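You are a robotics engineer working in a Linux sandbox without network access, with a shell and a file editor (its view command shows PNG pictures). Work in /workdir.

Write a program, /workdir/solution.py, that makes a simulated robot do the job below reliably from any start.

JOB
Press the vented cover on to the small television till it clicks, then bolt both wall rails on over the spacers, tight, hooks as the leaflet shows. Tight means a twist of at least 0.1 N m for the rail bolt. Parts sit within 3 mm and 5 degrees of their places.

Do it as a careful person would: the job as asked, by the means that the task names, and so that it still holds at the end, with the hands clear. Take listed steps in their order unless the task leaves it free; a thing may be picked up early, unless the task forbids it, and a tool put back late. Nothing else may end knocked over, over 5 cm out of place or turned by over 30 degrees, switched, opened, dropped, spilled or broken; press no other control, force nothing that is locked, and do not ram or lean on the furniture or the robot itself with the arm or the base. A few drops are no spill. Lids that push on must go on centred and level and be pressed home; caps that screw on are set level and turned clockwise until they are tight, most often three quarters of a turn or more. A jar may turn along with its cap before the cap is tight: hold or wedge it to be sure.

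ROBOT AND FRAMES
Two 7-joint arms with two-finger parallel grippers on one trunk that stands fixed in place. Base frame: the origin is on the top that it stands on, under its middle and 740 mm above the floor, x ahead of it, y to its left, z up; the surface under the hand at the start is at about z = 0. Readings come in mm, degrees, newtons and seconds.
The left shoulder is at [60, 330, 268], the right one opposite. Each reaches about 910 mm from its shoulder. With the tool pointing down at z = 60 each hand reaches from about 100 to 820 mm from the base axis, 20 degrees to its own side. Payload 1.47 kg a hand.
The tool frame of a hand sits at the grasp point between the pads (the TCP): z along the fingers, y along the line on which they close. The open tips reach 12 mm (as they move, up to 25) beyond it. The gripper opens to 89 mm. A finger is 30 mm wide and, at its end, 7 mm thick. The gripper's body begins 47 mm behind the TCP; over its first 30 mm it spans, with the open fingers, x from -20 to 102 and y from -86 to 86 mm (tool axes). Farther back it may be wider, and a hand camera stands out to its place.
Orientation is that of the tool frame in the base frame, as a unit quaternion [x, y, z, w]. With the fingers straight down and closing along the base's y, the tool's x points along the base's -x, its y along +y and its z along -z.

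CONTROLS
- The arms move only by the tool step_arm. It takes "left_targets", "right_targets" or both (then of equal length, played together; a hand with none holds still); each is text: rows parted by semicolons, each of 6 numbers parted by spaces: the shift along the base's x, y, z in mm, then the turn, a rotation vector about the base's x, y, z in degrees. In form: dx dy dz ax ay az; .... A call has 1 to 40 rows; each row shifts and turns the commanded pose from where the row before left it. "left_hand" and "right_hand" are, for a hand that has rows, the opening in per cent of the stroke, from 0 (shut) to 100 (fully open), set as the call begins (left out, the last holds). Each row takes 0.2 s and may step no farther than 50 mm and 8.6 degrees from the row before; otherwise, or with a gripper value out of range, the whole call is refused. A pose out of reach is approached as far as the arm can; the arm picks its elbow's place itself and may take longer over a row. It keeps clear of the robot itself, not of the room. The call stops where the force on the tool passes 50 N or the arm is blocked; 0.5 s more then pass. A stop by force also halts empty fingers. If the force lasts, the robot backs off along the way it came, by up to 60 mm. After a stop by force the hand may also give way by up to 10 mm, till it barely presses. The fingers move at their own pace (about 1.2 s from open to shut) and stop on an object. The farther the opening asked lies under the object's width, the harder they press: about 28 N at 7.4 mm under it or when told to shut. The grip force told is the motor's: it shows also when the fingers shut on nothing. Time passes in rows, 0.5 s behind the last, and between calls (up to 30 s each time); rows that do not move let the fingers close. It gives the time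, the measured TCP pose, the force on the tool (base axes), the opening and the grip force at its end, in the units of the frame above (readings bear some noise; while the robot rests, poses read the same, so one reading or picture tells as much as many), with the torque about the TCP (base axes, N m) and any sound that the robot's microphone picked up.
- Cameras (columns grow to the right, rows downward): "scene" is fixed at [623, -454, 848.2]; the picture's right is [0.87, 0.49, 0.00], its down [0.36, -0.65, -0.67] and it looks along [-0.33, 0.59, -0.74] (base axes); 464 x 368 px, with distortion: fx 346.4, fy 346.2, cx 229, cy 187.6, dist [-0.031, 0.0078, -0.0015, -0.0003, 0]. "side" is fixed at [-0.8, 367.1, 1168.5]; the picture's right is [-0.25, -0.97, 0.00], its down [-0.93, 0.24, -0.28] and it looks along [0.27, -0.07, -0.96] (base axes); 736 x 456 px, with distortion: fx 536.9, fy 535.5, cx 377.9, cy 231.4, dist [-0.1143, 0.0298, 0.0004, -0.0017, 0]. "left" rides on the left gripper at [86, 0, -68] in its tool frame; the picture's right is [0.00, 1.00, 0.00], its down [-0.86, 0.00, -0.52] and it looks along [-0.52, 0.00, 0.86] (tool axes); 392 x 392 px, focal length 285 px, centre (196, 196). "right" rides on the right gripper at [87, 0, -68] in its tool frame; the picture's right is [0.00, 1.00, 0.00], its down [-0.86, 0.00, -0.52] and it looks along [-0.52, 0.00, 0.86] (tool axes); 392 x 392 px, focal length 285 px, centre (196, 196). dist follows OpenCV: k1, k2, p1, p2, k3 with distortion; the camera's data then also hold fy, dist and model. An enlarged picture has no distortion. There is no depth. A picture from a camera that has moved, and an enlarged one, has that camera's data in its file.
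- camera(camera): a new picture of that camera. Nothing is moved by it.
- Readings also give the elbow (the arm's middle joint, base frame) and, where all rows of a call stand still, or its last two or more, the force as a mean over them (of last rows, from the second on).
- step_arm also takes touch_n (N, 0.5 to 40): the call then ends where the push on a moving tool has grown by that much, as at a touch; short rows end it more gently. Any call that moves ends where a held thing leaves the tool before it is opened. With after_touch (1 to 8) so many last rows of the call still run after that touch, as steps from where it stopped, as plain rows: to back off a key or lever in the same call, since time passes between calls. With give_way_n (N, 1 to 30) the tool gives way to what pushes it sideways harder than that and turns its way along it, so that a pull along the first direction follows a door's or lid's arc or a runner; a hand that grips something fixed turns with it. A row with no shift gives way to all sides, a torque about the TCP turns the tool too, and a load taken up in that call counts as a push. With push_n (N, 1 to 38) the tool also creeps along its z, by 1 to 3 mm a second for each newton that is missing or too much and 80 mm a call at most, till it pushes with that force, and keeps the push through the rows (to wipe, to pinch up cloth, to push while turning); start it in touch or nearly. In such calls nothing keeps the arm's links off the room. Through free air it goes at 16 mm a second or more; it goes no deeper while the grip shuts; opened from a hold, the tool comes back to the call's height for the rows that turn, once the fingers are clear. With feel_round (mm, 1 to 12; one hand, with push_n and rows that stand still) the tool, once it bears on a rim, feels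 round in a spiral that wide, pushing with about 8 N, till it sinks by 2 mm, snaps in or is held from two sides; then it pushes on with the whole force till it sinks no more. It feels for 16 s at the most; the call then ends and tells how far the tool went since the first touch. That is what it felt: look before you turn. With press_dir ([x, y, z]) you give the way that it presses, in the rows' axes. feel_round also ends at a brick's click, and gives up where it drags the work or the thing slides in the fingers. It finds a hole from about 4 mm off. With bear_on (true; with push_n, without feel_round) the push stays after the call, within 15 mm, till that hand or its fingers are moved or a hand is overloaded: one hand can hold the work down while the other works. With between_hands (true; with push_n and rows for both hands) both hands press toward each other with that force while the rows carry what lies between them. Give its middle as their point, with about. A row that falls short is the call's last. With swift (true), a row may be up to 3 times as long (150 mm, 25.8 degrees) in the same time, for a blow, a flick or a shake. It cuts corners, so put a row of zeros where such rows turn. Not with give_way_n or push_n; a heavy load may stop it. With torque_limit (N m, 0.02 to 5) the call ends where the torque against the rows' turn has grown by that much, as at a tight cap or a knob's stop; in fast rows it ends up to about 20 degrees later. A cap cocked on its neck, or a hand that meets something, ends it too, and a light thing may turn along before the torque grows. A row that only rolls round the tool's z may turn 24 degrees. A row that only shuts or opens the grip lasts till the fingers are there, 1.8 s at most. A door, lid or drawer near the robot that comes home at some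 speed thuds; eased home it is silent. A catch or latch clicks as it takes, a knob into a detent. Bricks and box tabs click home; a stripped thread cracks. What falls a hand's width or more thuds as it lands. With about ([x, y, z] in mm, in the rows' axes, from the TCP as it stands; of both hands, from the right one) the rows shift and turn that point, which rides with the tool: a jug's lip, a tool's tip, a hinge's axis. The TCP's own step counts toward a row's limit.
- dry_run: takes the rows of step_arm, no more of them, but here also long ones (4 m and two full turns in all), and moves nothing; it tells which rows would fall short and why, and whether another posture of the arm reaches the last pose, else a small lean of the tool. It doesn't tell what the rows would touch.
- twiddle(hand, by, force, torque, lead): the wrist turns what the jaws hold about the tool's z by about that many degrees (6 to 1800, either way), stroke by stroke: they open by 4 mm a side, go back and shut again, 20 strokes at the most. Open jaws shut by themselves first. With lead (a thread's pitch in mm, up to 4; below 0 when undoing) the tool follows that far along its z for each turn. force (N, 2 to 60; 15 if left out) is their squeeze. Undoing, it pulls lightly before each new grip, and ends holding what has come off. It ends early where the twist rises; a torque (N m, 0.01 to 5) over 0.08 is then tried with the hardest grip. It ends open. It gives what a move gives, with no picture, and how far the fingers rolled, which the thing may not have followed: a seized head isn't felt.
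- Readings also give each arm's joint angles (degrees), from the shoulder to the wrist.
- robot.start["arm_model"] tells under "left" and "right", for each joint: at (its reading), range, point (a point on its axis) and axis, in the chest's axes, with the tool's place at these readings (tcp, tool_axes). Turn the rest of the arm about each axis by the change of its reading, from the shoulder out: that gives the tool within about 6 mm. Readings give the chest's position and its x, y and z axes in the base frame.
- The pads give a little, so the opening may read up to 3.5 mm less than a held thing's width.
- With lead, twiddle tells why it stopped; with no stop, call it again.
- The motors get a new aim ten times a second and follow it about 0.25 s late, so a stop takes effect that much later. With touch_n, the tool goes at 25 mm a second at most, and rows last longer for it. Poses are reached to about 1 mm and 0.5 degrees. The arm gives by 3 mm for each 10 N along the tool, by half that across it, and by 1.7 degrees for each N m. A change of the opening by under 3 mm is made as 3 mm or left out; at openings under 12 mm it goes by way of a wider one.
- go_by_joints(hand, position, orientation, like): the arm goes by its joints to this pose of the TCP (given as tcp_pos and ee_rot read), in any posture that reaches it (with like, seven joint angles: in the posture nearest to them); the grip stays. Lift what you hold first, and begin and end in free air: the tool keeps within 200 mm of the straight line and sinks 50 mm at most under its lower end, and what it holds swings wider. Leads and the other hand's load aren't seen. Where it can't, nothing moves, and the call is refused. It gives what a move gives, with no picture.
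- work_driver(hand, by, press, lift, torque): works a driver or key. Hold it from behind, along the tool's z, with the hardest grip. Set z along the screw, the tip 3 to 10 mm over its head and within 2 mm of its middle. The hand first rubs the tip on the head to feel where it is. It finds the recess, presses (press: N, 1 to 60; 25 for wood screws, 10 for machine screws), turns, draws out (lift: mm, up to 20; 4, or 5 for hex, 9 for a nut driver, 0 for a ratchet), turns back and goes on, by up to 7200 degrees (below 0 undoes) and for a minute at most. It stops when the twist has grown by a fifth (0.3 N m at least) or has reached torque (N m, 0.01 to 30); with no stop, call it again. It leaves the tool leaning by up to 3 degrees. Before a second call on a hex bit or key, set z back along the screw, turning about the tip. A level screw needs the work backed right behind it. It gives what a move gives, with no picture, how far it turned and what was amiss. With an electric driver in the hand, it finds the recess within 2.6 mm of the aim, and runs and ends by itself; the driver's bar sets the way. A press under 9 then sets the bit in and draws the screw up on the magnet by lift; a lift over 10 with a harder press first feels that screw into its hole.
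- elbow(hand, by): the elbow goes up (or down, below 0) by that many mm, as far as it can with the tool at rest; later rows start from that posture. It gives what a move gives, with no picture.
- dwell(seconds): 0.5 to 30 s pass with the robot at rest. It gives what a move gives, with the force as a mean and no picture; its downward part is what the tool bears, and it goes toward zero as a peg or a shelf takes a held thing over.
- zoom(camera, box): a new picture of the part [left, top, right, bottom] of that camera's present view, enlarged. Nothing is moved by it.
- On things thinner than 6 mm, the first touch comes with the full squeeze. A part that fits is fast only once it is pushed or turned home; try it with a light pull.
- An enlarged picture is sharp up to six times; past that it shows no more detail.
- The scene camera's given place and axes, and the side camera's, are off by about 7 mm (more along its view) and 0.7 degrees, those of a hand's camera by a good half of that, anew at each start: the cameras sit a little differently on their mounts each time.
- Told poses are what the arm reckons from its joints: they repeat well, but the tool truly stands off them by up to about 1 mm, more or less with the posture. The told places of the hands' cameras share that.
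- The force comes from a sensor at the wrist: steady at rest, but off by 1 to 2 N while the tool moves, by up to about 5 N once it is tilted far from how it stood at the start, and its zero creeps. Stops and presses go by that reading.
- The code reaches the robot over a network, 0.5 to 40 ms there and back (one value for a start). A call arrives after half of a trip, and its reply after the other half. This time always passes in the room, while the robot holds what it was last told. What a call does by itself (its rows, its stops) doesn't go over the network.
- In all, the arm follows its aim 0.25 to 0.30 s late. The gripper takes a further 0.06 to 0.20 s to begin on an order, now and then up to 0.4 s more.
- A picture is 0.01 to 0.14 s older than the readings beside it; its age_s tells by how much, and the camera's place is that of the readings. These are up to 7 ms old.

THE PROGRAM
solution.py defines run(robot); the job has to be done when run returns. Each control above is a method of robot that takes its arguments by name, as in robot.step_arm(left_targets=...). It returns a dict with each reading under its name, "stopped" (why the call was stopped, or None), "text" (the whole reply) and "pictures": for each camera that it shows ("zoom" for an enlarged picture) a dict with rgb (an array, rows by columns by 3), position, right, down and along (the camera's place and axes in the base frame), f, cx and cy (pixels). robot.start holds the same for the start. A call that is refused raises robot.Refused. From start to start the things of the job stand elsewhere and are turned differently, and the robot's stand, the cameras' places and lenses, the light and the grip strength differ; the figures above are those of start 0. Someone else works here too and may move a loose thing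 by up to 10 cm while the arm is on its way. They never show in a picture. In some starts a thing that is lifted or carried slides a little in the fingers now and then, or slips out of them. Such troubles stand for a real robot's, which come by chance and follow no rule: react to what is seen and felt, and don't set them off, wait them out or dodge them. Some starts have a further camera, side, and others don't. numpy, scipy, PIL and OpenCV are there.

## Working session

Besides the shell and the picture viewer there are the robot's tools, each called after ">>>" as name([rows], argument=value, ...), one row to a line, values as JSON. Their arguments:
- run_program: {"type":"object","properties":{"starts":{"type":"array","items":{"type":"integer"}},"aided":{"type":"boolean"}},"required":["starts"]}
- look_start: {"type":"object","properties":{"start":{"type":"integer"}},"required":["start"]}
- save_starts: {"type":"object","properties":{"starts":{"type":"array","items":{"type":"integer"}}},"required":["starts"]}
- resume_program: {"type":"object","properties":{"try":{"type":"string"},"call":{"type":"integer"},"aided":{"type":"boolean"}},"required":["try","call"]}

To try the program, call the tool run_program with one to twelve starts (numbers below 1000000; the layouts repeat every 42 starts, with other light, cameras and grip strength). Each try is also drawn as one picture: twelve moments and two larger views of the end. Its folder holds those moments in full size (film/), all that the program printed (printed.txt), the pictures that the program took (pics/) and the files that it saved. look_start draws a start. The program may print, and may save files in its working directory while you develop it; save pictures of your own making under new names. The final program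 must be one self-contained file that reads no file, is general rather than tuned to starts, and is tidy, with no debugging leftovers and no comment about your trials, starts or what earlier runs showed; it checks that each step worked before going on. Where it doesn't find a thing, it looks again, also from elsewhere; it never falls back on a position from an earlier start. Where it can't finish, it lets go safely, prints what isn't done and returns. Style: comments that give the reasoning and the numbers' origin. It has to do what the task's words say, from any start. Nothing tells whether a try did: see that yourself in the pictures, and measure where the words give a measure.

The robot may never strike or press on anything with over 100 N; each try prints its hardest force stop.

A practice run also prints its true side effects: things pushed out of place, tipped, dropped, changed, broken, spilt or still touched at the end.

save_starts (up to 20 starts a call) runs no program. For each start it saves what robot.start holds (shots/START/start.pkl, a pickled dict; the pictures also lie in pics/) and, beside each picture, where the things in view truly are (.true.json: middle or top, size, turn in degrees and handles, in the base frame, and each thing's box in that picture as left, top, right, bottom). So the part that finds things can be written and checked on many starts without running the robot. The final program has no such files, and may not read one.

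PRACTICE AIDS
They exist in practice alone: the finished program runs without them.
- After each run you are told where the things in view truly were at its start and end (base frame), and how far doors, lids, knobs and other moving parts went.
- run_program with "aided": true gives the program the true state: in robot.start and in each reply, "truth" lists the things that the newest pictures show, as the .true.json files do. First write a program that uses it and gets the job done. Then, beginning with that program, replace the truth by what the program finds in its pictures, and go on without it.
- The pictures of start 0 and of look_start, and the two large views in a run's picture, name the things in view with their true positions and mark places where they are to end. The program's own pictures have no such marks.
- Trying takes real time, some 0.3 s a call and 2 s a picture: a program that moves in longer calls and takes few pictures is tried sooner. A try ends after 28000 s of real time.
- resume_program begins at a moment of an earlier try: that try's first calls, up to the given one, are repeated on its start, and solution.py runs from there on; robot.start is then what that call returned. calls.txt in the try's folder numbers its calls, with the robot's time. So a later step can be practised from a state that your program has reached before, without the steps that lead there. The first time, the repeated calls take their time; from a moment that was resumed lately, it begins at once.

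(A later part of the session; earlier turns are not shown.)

View /workdir/v/a.png

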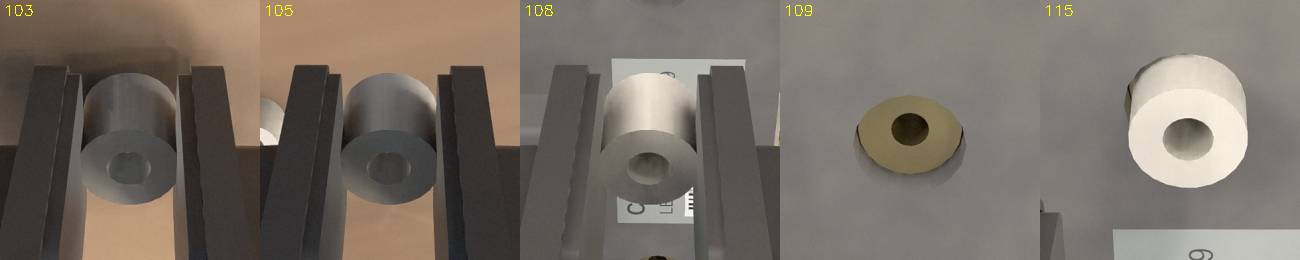

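```bash
cd /workdir && ls && cat final.py && wc -l src/*
```

```text
again.py
build.sh
fin.py
final.py
final_1010.py
final_1200.py
final_1255.py
final_1440.py
inhand.py
kin.py
layouts.pkl
lib0.py
log.py
mont.py
pano.py
pics
plansim.py
railstat.py
rec.py
replay.py
rescan.py
runs
scans.py
shots
showlog.py
solution.py
src
src_bak_0410
src_bak_0630
src_bak_0910
src_bak_1030
src_bak_1230
src_bak_1440
src_old1
start0
sub.py
summ.py
surv.py
truths.py
v
vis.py
"""builds the final solution.py: src without the note()/peek() lines, then a few lint checks"""
import ast,re,glob,collections
text=''.join(open(f).read() for f in sorted(glob.glob('src/p[0-7]_*.py')))
lines=[l for l in text.split('\n') if not re.match(r'\s*(note|peek)\(',l)]
text=re.sub(r'\n{4,}','\n\n\n','\n'.join(lines)).rstrip()+'\n'
open('solution.py','w').write(text); tree=ast.parse(text)
for i,l in enumerate(text.split('\n'),1):
    if len(l)>120: print('long',i,len(l))
    if l!=l.rstrip(): print('trailing',i)
for f in ast.walk(tree):
    if isinstance(f,ast.FunctionDef):
        load={n.id for n in ast.walk(f) if isinstance(n,ast.Name) and isinstance(n.ctx,ast.Load)}
        for n in ast.walk(f):
            name=n.id if isinstance(n,ast.Name) and isinstance(n.ctx,ast.Store) else n.arg if isinstance(n,ast.arg) else None
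            if name and name not in load and name not in('_','self'): print('unused',f.name,name,n.lineno)
words=collections.Counter(re.findall(r'\w+',text))
for n in ast.walk(tree):
    names=[n.name] if isinstance(n,(ast.FunctionDef,ast.ClassDef)) else [a.asname or a.name for a in n.names] if isinstance(n,(ast.Import,ast.ImportFrom)) else [t.id for t in n.targets if isinstance(t,ast.Name) and t.id.isupper()] if isinstance(n,ast.Assign) else []
    for x in names:
        if words[x]<2 and not x.startswith('__'): print('never used',x)
print(re.findall(r'(?i).*\b(?:note|peek|truth|trial|debug|todo)\b.*',text), len(text.split('\n')),'lines')
    48 src/dev.py
    37 src/p0_head.py
   227 src/p1_geom.py
   401 src/p2_arm.py
   274 src/p3_vis.py
   332 src/p4_bench.py
   227 src/p5_scout.py
   449 src/p6_handle.py
   312 src/p7_job.py
    25 src/x_back.py
    45 src/x_collect.py
    19 src/x_drop.py
    29 src/x_dry.py
    26 src/x_fall.py
    19 src/x_late.py
    44 src/x_lie.py
    12 src/x_twist.py
     5 src/x_wall.py
  2531 total
```

```bash
cd /workdir && python3 final.py && cp solution.py final_1525.py && sed -n 1,330p solution.py
```

```text
[] 2233 lines
"""Fit the vented cover, four spacers, two wall rails and four bolts to a small television.

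The order is the leaflet's: cover (pressed till it snaps), spacers, rails with their hooks toward
the top of the set, bolts, and last the electric driver, which then goes back into its block.

All is found with the two hand cameras, which are first calibrated on the television's four brass
bosses. Each part is measured before it is gripped, again in the fingers, and again where it ends.

Units are mm, degrees and newtons. Sizes of parts and furniture were measured in camera pictures;
those of the hand and its limits come from the robot's description. An "agreement" is the share of
a model's outline that lies on an edge in a picture; about half is asked for, as fingers, shadows
and glints may hide the rest. A "cost" only ranks choices, and is 1 for a mild drawback.
"""
from contextlib import suppress
from dataclasses import dataclass, field, replace
from itertools import product

import cv2
import numpy as np
from scipy import ndimage
from scipy.optimize import least_squares
from scipy.sparse.csgraph import dijkstra
from scipy.spatial.transform import Rotation


class Trouble(Exception):
    """A step did not work; the caller may try it another way."""


class Shifted(Trouble):
    """The set is not where it was measured."""


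class Missing(Trouble):
    """A part has been looked for everywhere in vain."""


# ------------------------------------------------------------------------------------ geometry

UP = np.array([0.0, 0.0, 1.0])


def norm(v):
    return np.linalg.norm(v, axis=-1)


def wrap(degrees, period=360.0):
    return (degrees + period / 2) % period - period / 2


def bearing(v):
    return np.degrees(np.arctan2(v[..., 1], v[..., 0]))


def spin(axis, degrees):
    """Rotation matrices about a unit axis, one for each angle."""
    k = np.cross(np.eye(3), axis)
    a = np.radians(np.asarray(degrees, float))[..., None, None]
    return np.eye(3) + np.sin(a) * k + (1 - np.cos(a)) * (k @ k)


def down(yaw, pitch=0.0):
    """Tool axes with the fingers down and the camera looking toward `yaw`.

    The fingers always close level. A positive pitch raises the camera over them.
    """
    return spin(UP, yaw) @ spin([0, 1, 0], pitch) @ np.diag([-1.0, 1.0, -1.0])


def grid(*axes):
    """All combinations of the given values, one column for each axis."""
    return [a.ravel() for a in np.meshgrid(*axes, indexing="ij")]


@dataclass
class Pose:
    """A place and its axes. Calling it maps points out of its frame; `*` chains two poses."""

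    p: np.ndarray
    R: np.ndarray = field(default_factory=lambda: np.eye(3))

    def __post_init__(self):
        self.p = np.array(self.p, float)

    def __call__(self, points):
        return np.asarray(points, float) @ self.R.T + self.p

    def __mul__(self, other):
        return Pose(self(other.p), self.R @ other.R)

    def inverse(self):
        return Pose(-self.p @ self.R, self.R.T)

    def shifted(self, by):
        return Pose(self.p + by, self.R)

    @property
    def yaw(self):
        return float(bearing(self.R[:, 0]))

    @property
    def tilt(self):
        return float(np.degrees(np.arccos(np.clip(self.R[2, 2], -1, 1))))


def nudge(v):
    """A pose from a shift and a rotation vector in degrees."""
    return Pose(v[:3], Rotation.from_rotvec(np.transpose(v[3:6]), degrees=True).as_matrix())


def level(x, y, z=0.0, yaw=0.0):
    return Pose([x, y, z], spin(UP, yaw))


def match(points, places):
    """The level pose that takes points as near as can be to their places."""
    a, b = points @ [1, 1j, 0], places @ [1, 1j, 0]
    turn = np.angle(np.vdot(a - a.mean(), b - b.mean()))
    shift = b.mean() - a.mean() * np.exp(1j * turn)
    return level(shift.real, shift.imag, 0, np.degrees(turn))


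def turn_between(start, end):
    """The rotation vector, in degrees, that takes one set of axes to another."""
    return Rotation.from_matrix(end @ start.T).as_rotvec(degrees=True)


# ---------------------------------------------------------------------------- arm and hand model

STROKE = 88.8           # the opening read with the fingers wide
SHUT = 0.5              # an opening under this has nothing in it
# The hand cameras' nominal mounting in the tool frame; the columns are right, down and along.
CAMERA_PLACE = np.array([86.7, 0.0, -68.2])
CAMERA_AXES = np.array([[0, 1, 0], [-0.856, 0, -0.517], [-0.517, 0, 0.856]]).T
WRIST_REACH = 645.0     # shoulder to wrist is 649 with the elbow straight, where control is poor
JOINT_MARGIN = 4.0      # kept from the joints' ends, for the small moves that follow a planned one


def finger_reach(opening):
    """How far the tips stand beyond the TCP: 12 open, 25 shut, as they swing on 55 mm links."""
    return np.sqrt(55.0**2 - (35.5 - (STROKE - opening) / 2) ** 2) - 30.0


def hand_balls(opening):
    """The hand as balls (x, y, z, radius) in the tool frame.

    The first 32 are the fingers, 30 wide and 7 thick at their ends. Their links, the gripper's
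    body, the camera and the wrist follow.
    """
    tip, half = finger_reach(opening), opening / 2
    balls = [(x, s * (half + 3.5), tip - back, 3.5)
             for s in (-1, 1) for back in (3.5, 10) for x in np.linspace(-11.5, 11.5, 5)]
    balls += [(x, s * (half + 7.5), tip - back, 7)
              for s in (-1, 1) for back in (18, 30) for x in (-8.5, 0, 8.5)]
    for s in (-1, 1):
        balls += [(0, s * (half + 10), tip - 48, 16), (0, s * (half + 22), -48, 20),
                  (0, s * 18, -85, 40), (0, s * 18, -120, 40)]
    balls += [(-25, 0, -105, 28), (*CAMERA_PLACE, 24), (58, 0, -100, 20),
              (0, 0, -170, 50), (0, 0, -215, 55)]
    return np.array(balls)


class Chain:
    """Kinematics of one arm, for many postures at once."""

    def __init__(self, start, side):
        model = start["arm_model"][side]
        chest = Pose(start["chest position"], np.array(start["chest axes"]).T)
        self.zero = np.array(model["at"])
        self.low, self.high = np.array(model["range"]).T
        self.low[1] = -75.0     # leaning back farther folds the hand on to the shoulder
        self.points = chest(model["point"])
        self.axes = np.array(model["axis"]) @ chest.R.T
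        self.axes /= norm(self.axes)[:, None]
        self.tool = chest * Pose(model["tcp"], np.array(model["tool_axes"]).T)
        self.shoulder = self.points[1]

    def forward(self, q):
        """Tool places and axes, and each joint's point and axis."""
        q = np.atleast_2d(q)
        R, t = np.tile(np.eye(3), (len(q), 1, 1)), np.zeros((len(q), 3))
        points, axes = [], []
        for i in range(7):
            points.append(R @ self.points[i] + t)
            axes.append(R @ self.axes[i])
            R = R @ spin(self.axes[i], q[:, i] - self.zero[i])
            t = points[i] - R @ self.points[i]
        return R @ self.tool.p + t, R @ self.tool.R, np.stack(points, 1), np.stack(axes, 1)

    def pose(self, q):
        p, R, _, _ = self.forward(q)
        return Pose(p[0], R[0])

    def solve(self, p, R, q, rounds=25):
        """Damped least squares from q, the way the arm's own controller moves; (q, reached)."""
        q = np.array(np.atleast_2d(q))
        low, high = self.low + JOINT_MARGIN, self.high - JOINT_MARGIN
        free = np.ones_like(q)
        for _ in range(rounds):
            tcp, axes, points, joints = self.forward(q)
            # 200 mm for a radian weighs a turn like the shift that it gives the wrist.
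            miss = np.c_[p - tcp, 100 * np.cross(axes, R, axis=-2).sum(-1)]
            if norm(miss).max() < 0.05:
                break
            J = np.concatenate([np.cross(joints, tcp[:, None] - points), 200 * joints], -1)
            push = np.linalg.solve((J * free[..., None]).mT @ J + 60 * np.eye(6), miss[..., None])
            wish = np.degrees(J @ push)[..., 0]
            step = wish * free
            q = np.clip(q + step * (20 / np.maximum(20, abs(step).max(1)))[:, None], low, high)
            free = np.where((q <= low) & (wish < 0) | (q >= high) & (wish > 0), 0.0, 1.0)
        facing = (axes * R).sum((-1, -2)) > 2.9
        return q, (norm(miss) < 0.5) & facing & (norm(points[:, 4] - self.shoulder) < WRIST_REACH)

    def postures(self, p, R, swivel=0.0):
        """Solve from a plain elbow-up posture that faces each target, the elbow swung aside."""
        q = np.tile([0.0, -10.0, swivel, 120.0, 0.0, 70.0, 0.0], (len(p), 1))
        wrist = p - 150 * R[..., 2]
        ahead = self.forward(q[0])[0][0] - self.shoulder
        q[:, 0] = wrap(bearing(wrist - self.shoulder) - bearing(ahead)) * self.axes[0, 2]
        _, axes, _, joints = self.forward(q)
        roll = np.arctan2((np.cross(axes[..., 1], R[..., 1]) * joints[:, 6]).sum(-1),
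                          (axes[..., 1] * R[..., 1]).sum(-1))
        q[:, 6] = np.degrees(roll)
        return self.solve(p, R, q)

    def strain(self, q):
        """A cost that grows near the joints' ends, with a twisted arm and at full stretch."""
        room = np.minimum(q - self.low, self.high - q)
        stretch = norm(self.forward(q)[2][:, 4] - self.shoulder)
        return ((np.maximum(0, 18 - room) ** 2).sum(-1) / 100 + abs(q[:, [2, 4]]).sum(-1) / 80
                + np.maximum(0, stretch - WRIST_REACH + 30) / 15)

    def balls(self, q, hand):
        """Centres and radii of the balls that stand for the hand and, last six, the links."""
        tcp, axes, points, _ = self.forward(q)
        shoulder, elbow, wrist = points[:, 1], points[:, 3], points[:, 4]
        links = [(2 * shoulder + elbow) / 3, (shoulder + 2 * elbow) / 3, elbow,
                 (2 * elbow + wrist) / 3, (elbow + 2 * wrist) / 3, wrist]
        centres = np.concatenate([hand[:, :3] @ axes.mT + tcp[:, None], np.stack(links, 1)], 1)
        return centres, np.r_[hand[:, 3], 80, 80, 115, 75, 70, 90]


def prism(centre, yaw, half_x, half_y, top, rounding=0.0):
    """An obstacle that stands on the table: a box, or with `rounding` a cylinder."""
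    return [centre[0], centre[1], yaw, half_x, half_y, rounding, top]


def prism_gaps(points, prisms):
    """The distance from each point to the nearest prism, negative inside."""
    x, y, yaw, half_x, half_y, rounding, top = np.array(prisms, np.float32).T
    px, py, pz = np.moveaxis(points.astype(np.float32), -1, 0)[..., None]
    c, s = np.cos(np.radians(yaw)), np.sin(np.radians(yaw))
    u = abs((px - x) * c + (py - y) * s) - half_x
    v = abs((py - y) * c - (px - x) * s) - half_y
    aside = np.hypot(np.maximum(u, 0), np.maximum(v, 0)) + np.minimum(np.maximum(u, v), 0) - rounding
    above = pz - top
    outside = np.hypot(np.maximum(aside, 0), np.maximum(above, 0))
    return (outside + np.minimum(np.maximum(aside, above), 0)).min(-1)


def ball_gaps(points, balls):
    return (norm(points[..., None, :] - balls[:, :3]) - balls[:, 3]).min(-1)


# ----------------------------------------------------------------------------------- the things

# Each kind as solids (x, y, half length, half width, rounding, bottom, top) in its own frame, whose
# origin is the middle of its underside. x runs from the cover's label to its vents, along a rail
# to its hook and along the blocks. The driver's origin is its tip.
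SHAPES = {
    "cover": [(0, 0, 80, 85, 0, 0, 23), (5, 0, 35, 18, 0, 23, 39)],
    "spacer": [(0, 0, 0, 0, 8, 0, 14)],
    "rail": [(0, 0, 100, 16.9, 0, 0, 2), (0, -16, 99.9, 1, 0, 0.1, 12), (0, 16, 99.9, 1, 0, 0.1, 12),
             (90, 0, 10, 15, 0, 24, 26), (99, 0, 0.9, 14.9, 0, 1, 25)],
    "bolt": [(0, 0, 0, 0, 3, 0, 22), (0, 0, 0, 0, 5.5, 22, 26)],
    "driver": [(0, 0, 21, 21, 0, 90, 220), (0, 0, 8, 34, 0, 95, 110), (0, 0, 0, 0, 4, 0, 90)],
    "tool block": [(0, 0, 53, 35, 0, 0, 70)],
    "bolt block": [(0, 0, 68, 16, 0, 0, 18)],
}
BOSS_TOP = 55.0         # the set's four threaded bosses stand in the usual 100 mm square
BOSSES = np.array([[-50, -50, 0], [50, -50, 0], [-50, 50, 0], [50, 50, 0]], float)
DRIVER_TOP = 226.0      # as it stands in its block, its tip 6 mm over the bench
TRANSIT_GAP = 20.0      # on the way: the arm's model is good to 6 mm, a part's place to about 10
STILL = np.zeros(6)


@dataclass(eq=False)
class Thing:
    """A part, a tool or an obstacle, where it was last seen or left."""

    kind: str
    pose: Pose
    shape: list = None
    fitted: bool = False
    certain: bool = False                           # told by a close-up, which outranks wide views
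    on_set: bool = False                            # fallen on to the set or its mat
    votes: int = 0                                  # signs seen that a rail's hook is at this end

    def __post_init__(self):
        self.shape = self.shape or SHAPES[self.kind]

    @property
    def small(self):
        return self.kind in ("spacer", "bolt")

    @property
    def toppled(self):
        return self.pose.tilt > 45

    def solids(self, count=24):
        """The corners of each of its convex solids, in its own frame."""
        a = (np.arange(count) + 0.5) * 2 * np.pi / count
        round_ = np.c_[np.cos(a), np.sin(a)]
        return [np.unique([(*p, z) for p in np.sign(round_) * (length, width) + rounding * round_ + (x, y)
                           for z in (bottom, top)], axis=0)
                for x, y, length, width, rounding, bottom, top in self.shape]

    def points(self):
        """Its corners and the points half way between them, close enough to test for a collision."""
        return np.concatenate([np.unique((s[:, None] + s).reshape(-1, 3) / 2, axis=0) for s in self.solids(4)])

    def middle(self):
        return self.pose([0, 0, max(solid[-1] for solid in self.shape) / 2])

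    def prisms(self):
        if self.pose.tilt > 5:
            corners = self.pose(np.concatenate(self.solids()))
            return [prism(self.middle(), 0, 0, 0, corners[:, 2].max(), norm((corners - self.middle())[:, :2]).max())]
        return [prism(self.pose([x, y, 0]), self.pose.yaw, length, width, self.pose.p[2] + top, rounding)
                for x, y, length, width, rounding, _, top in self.shape]
```

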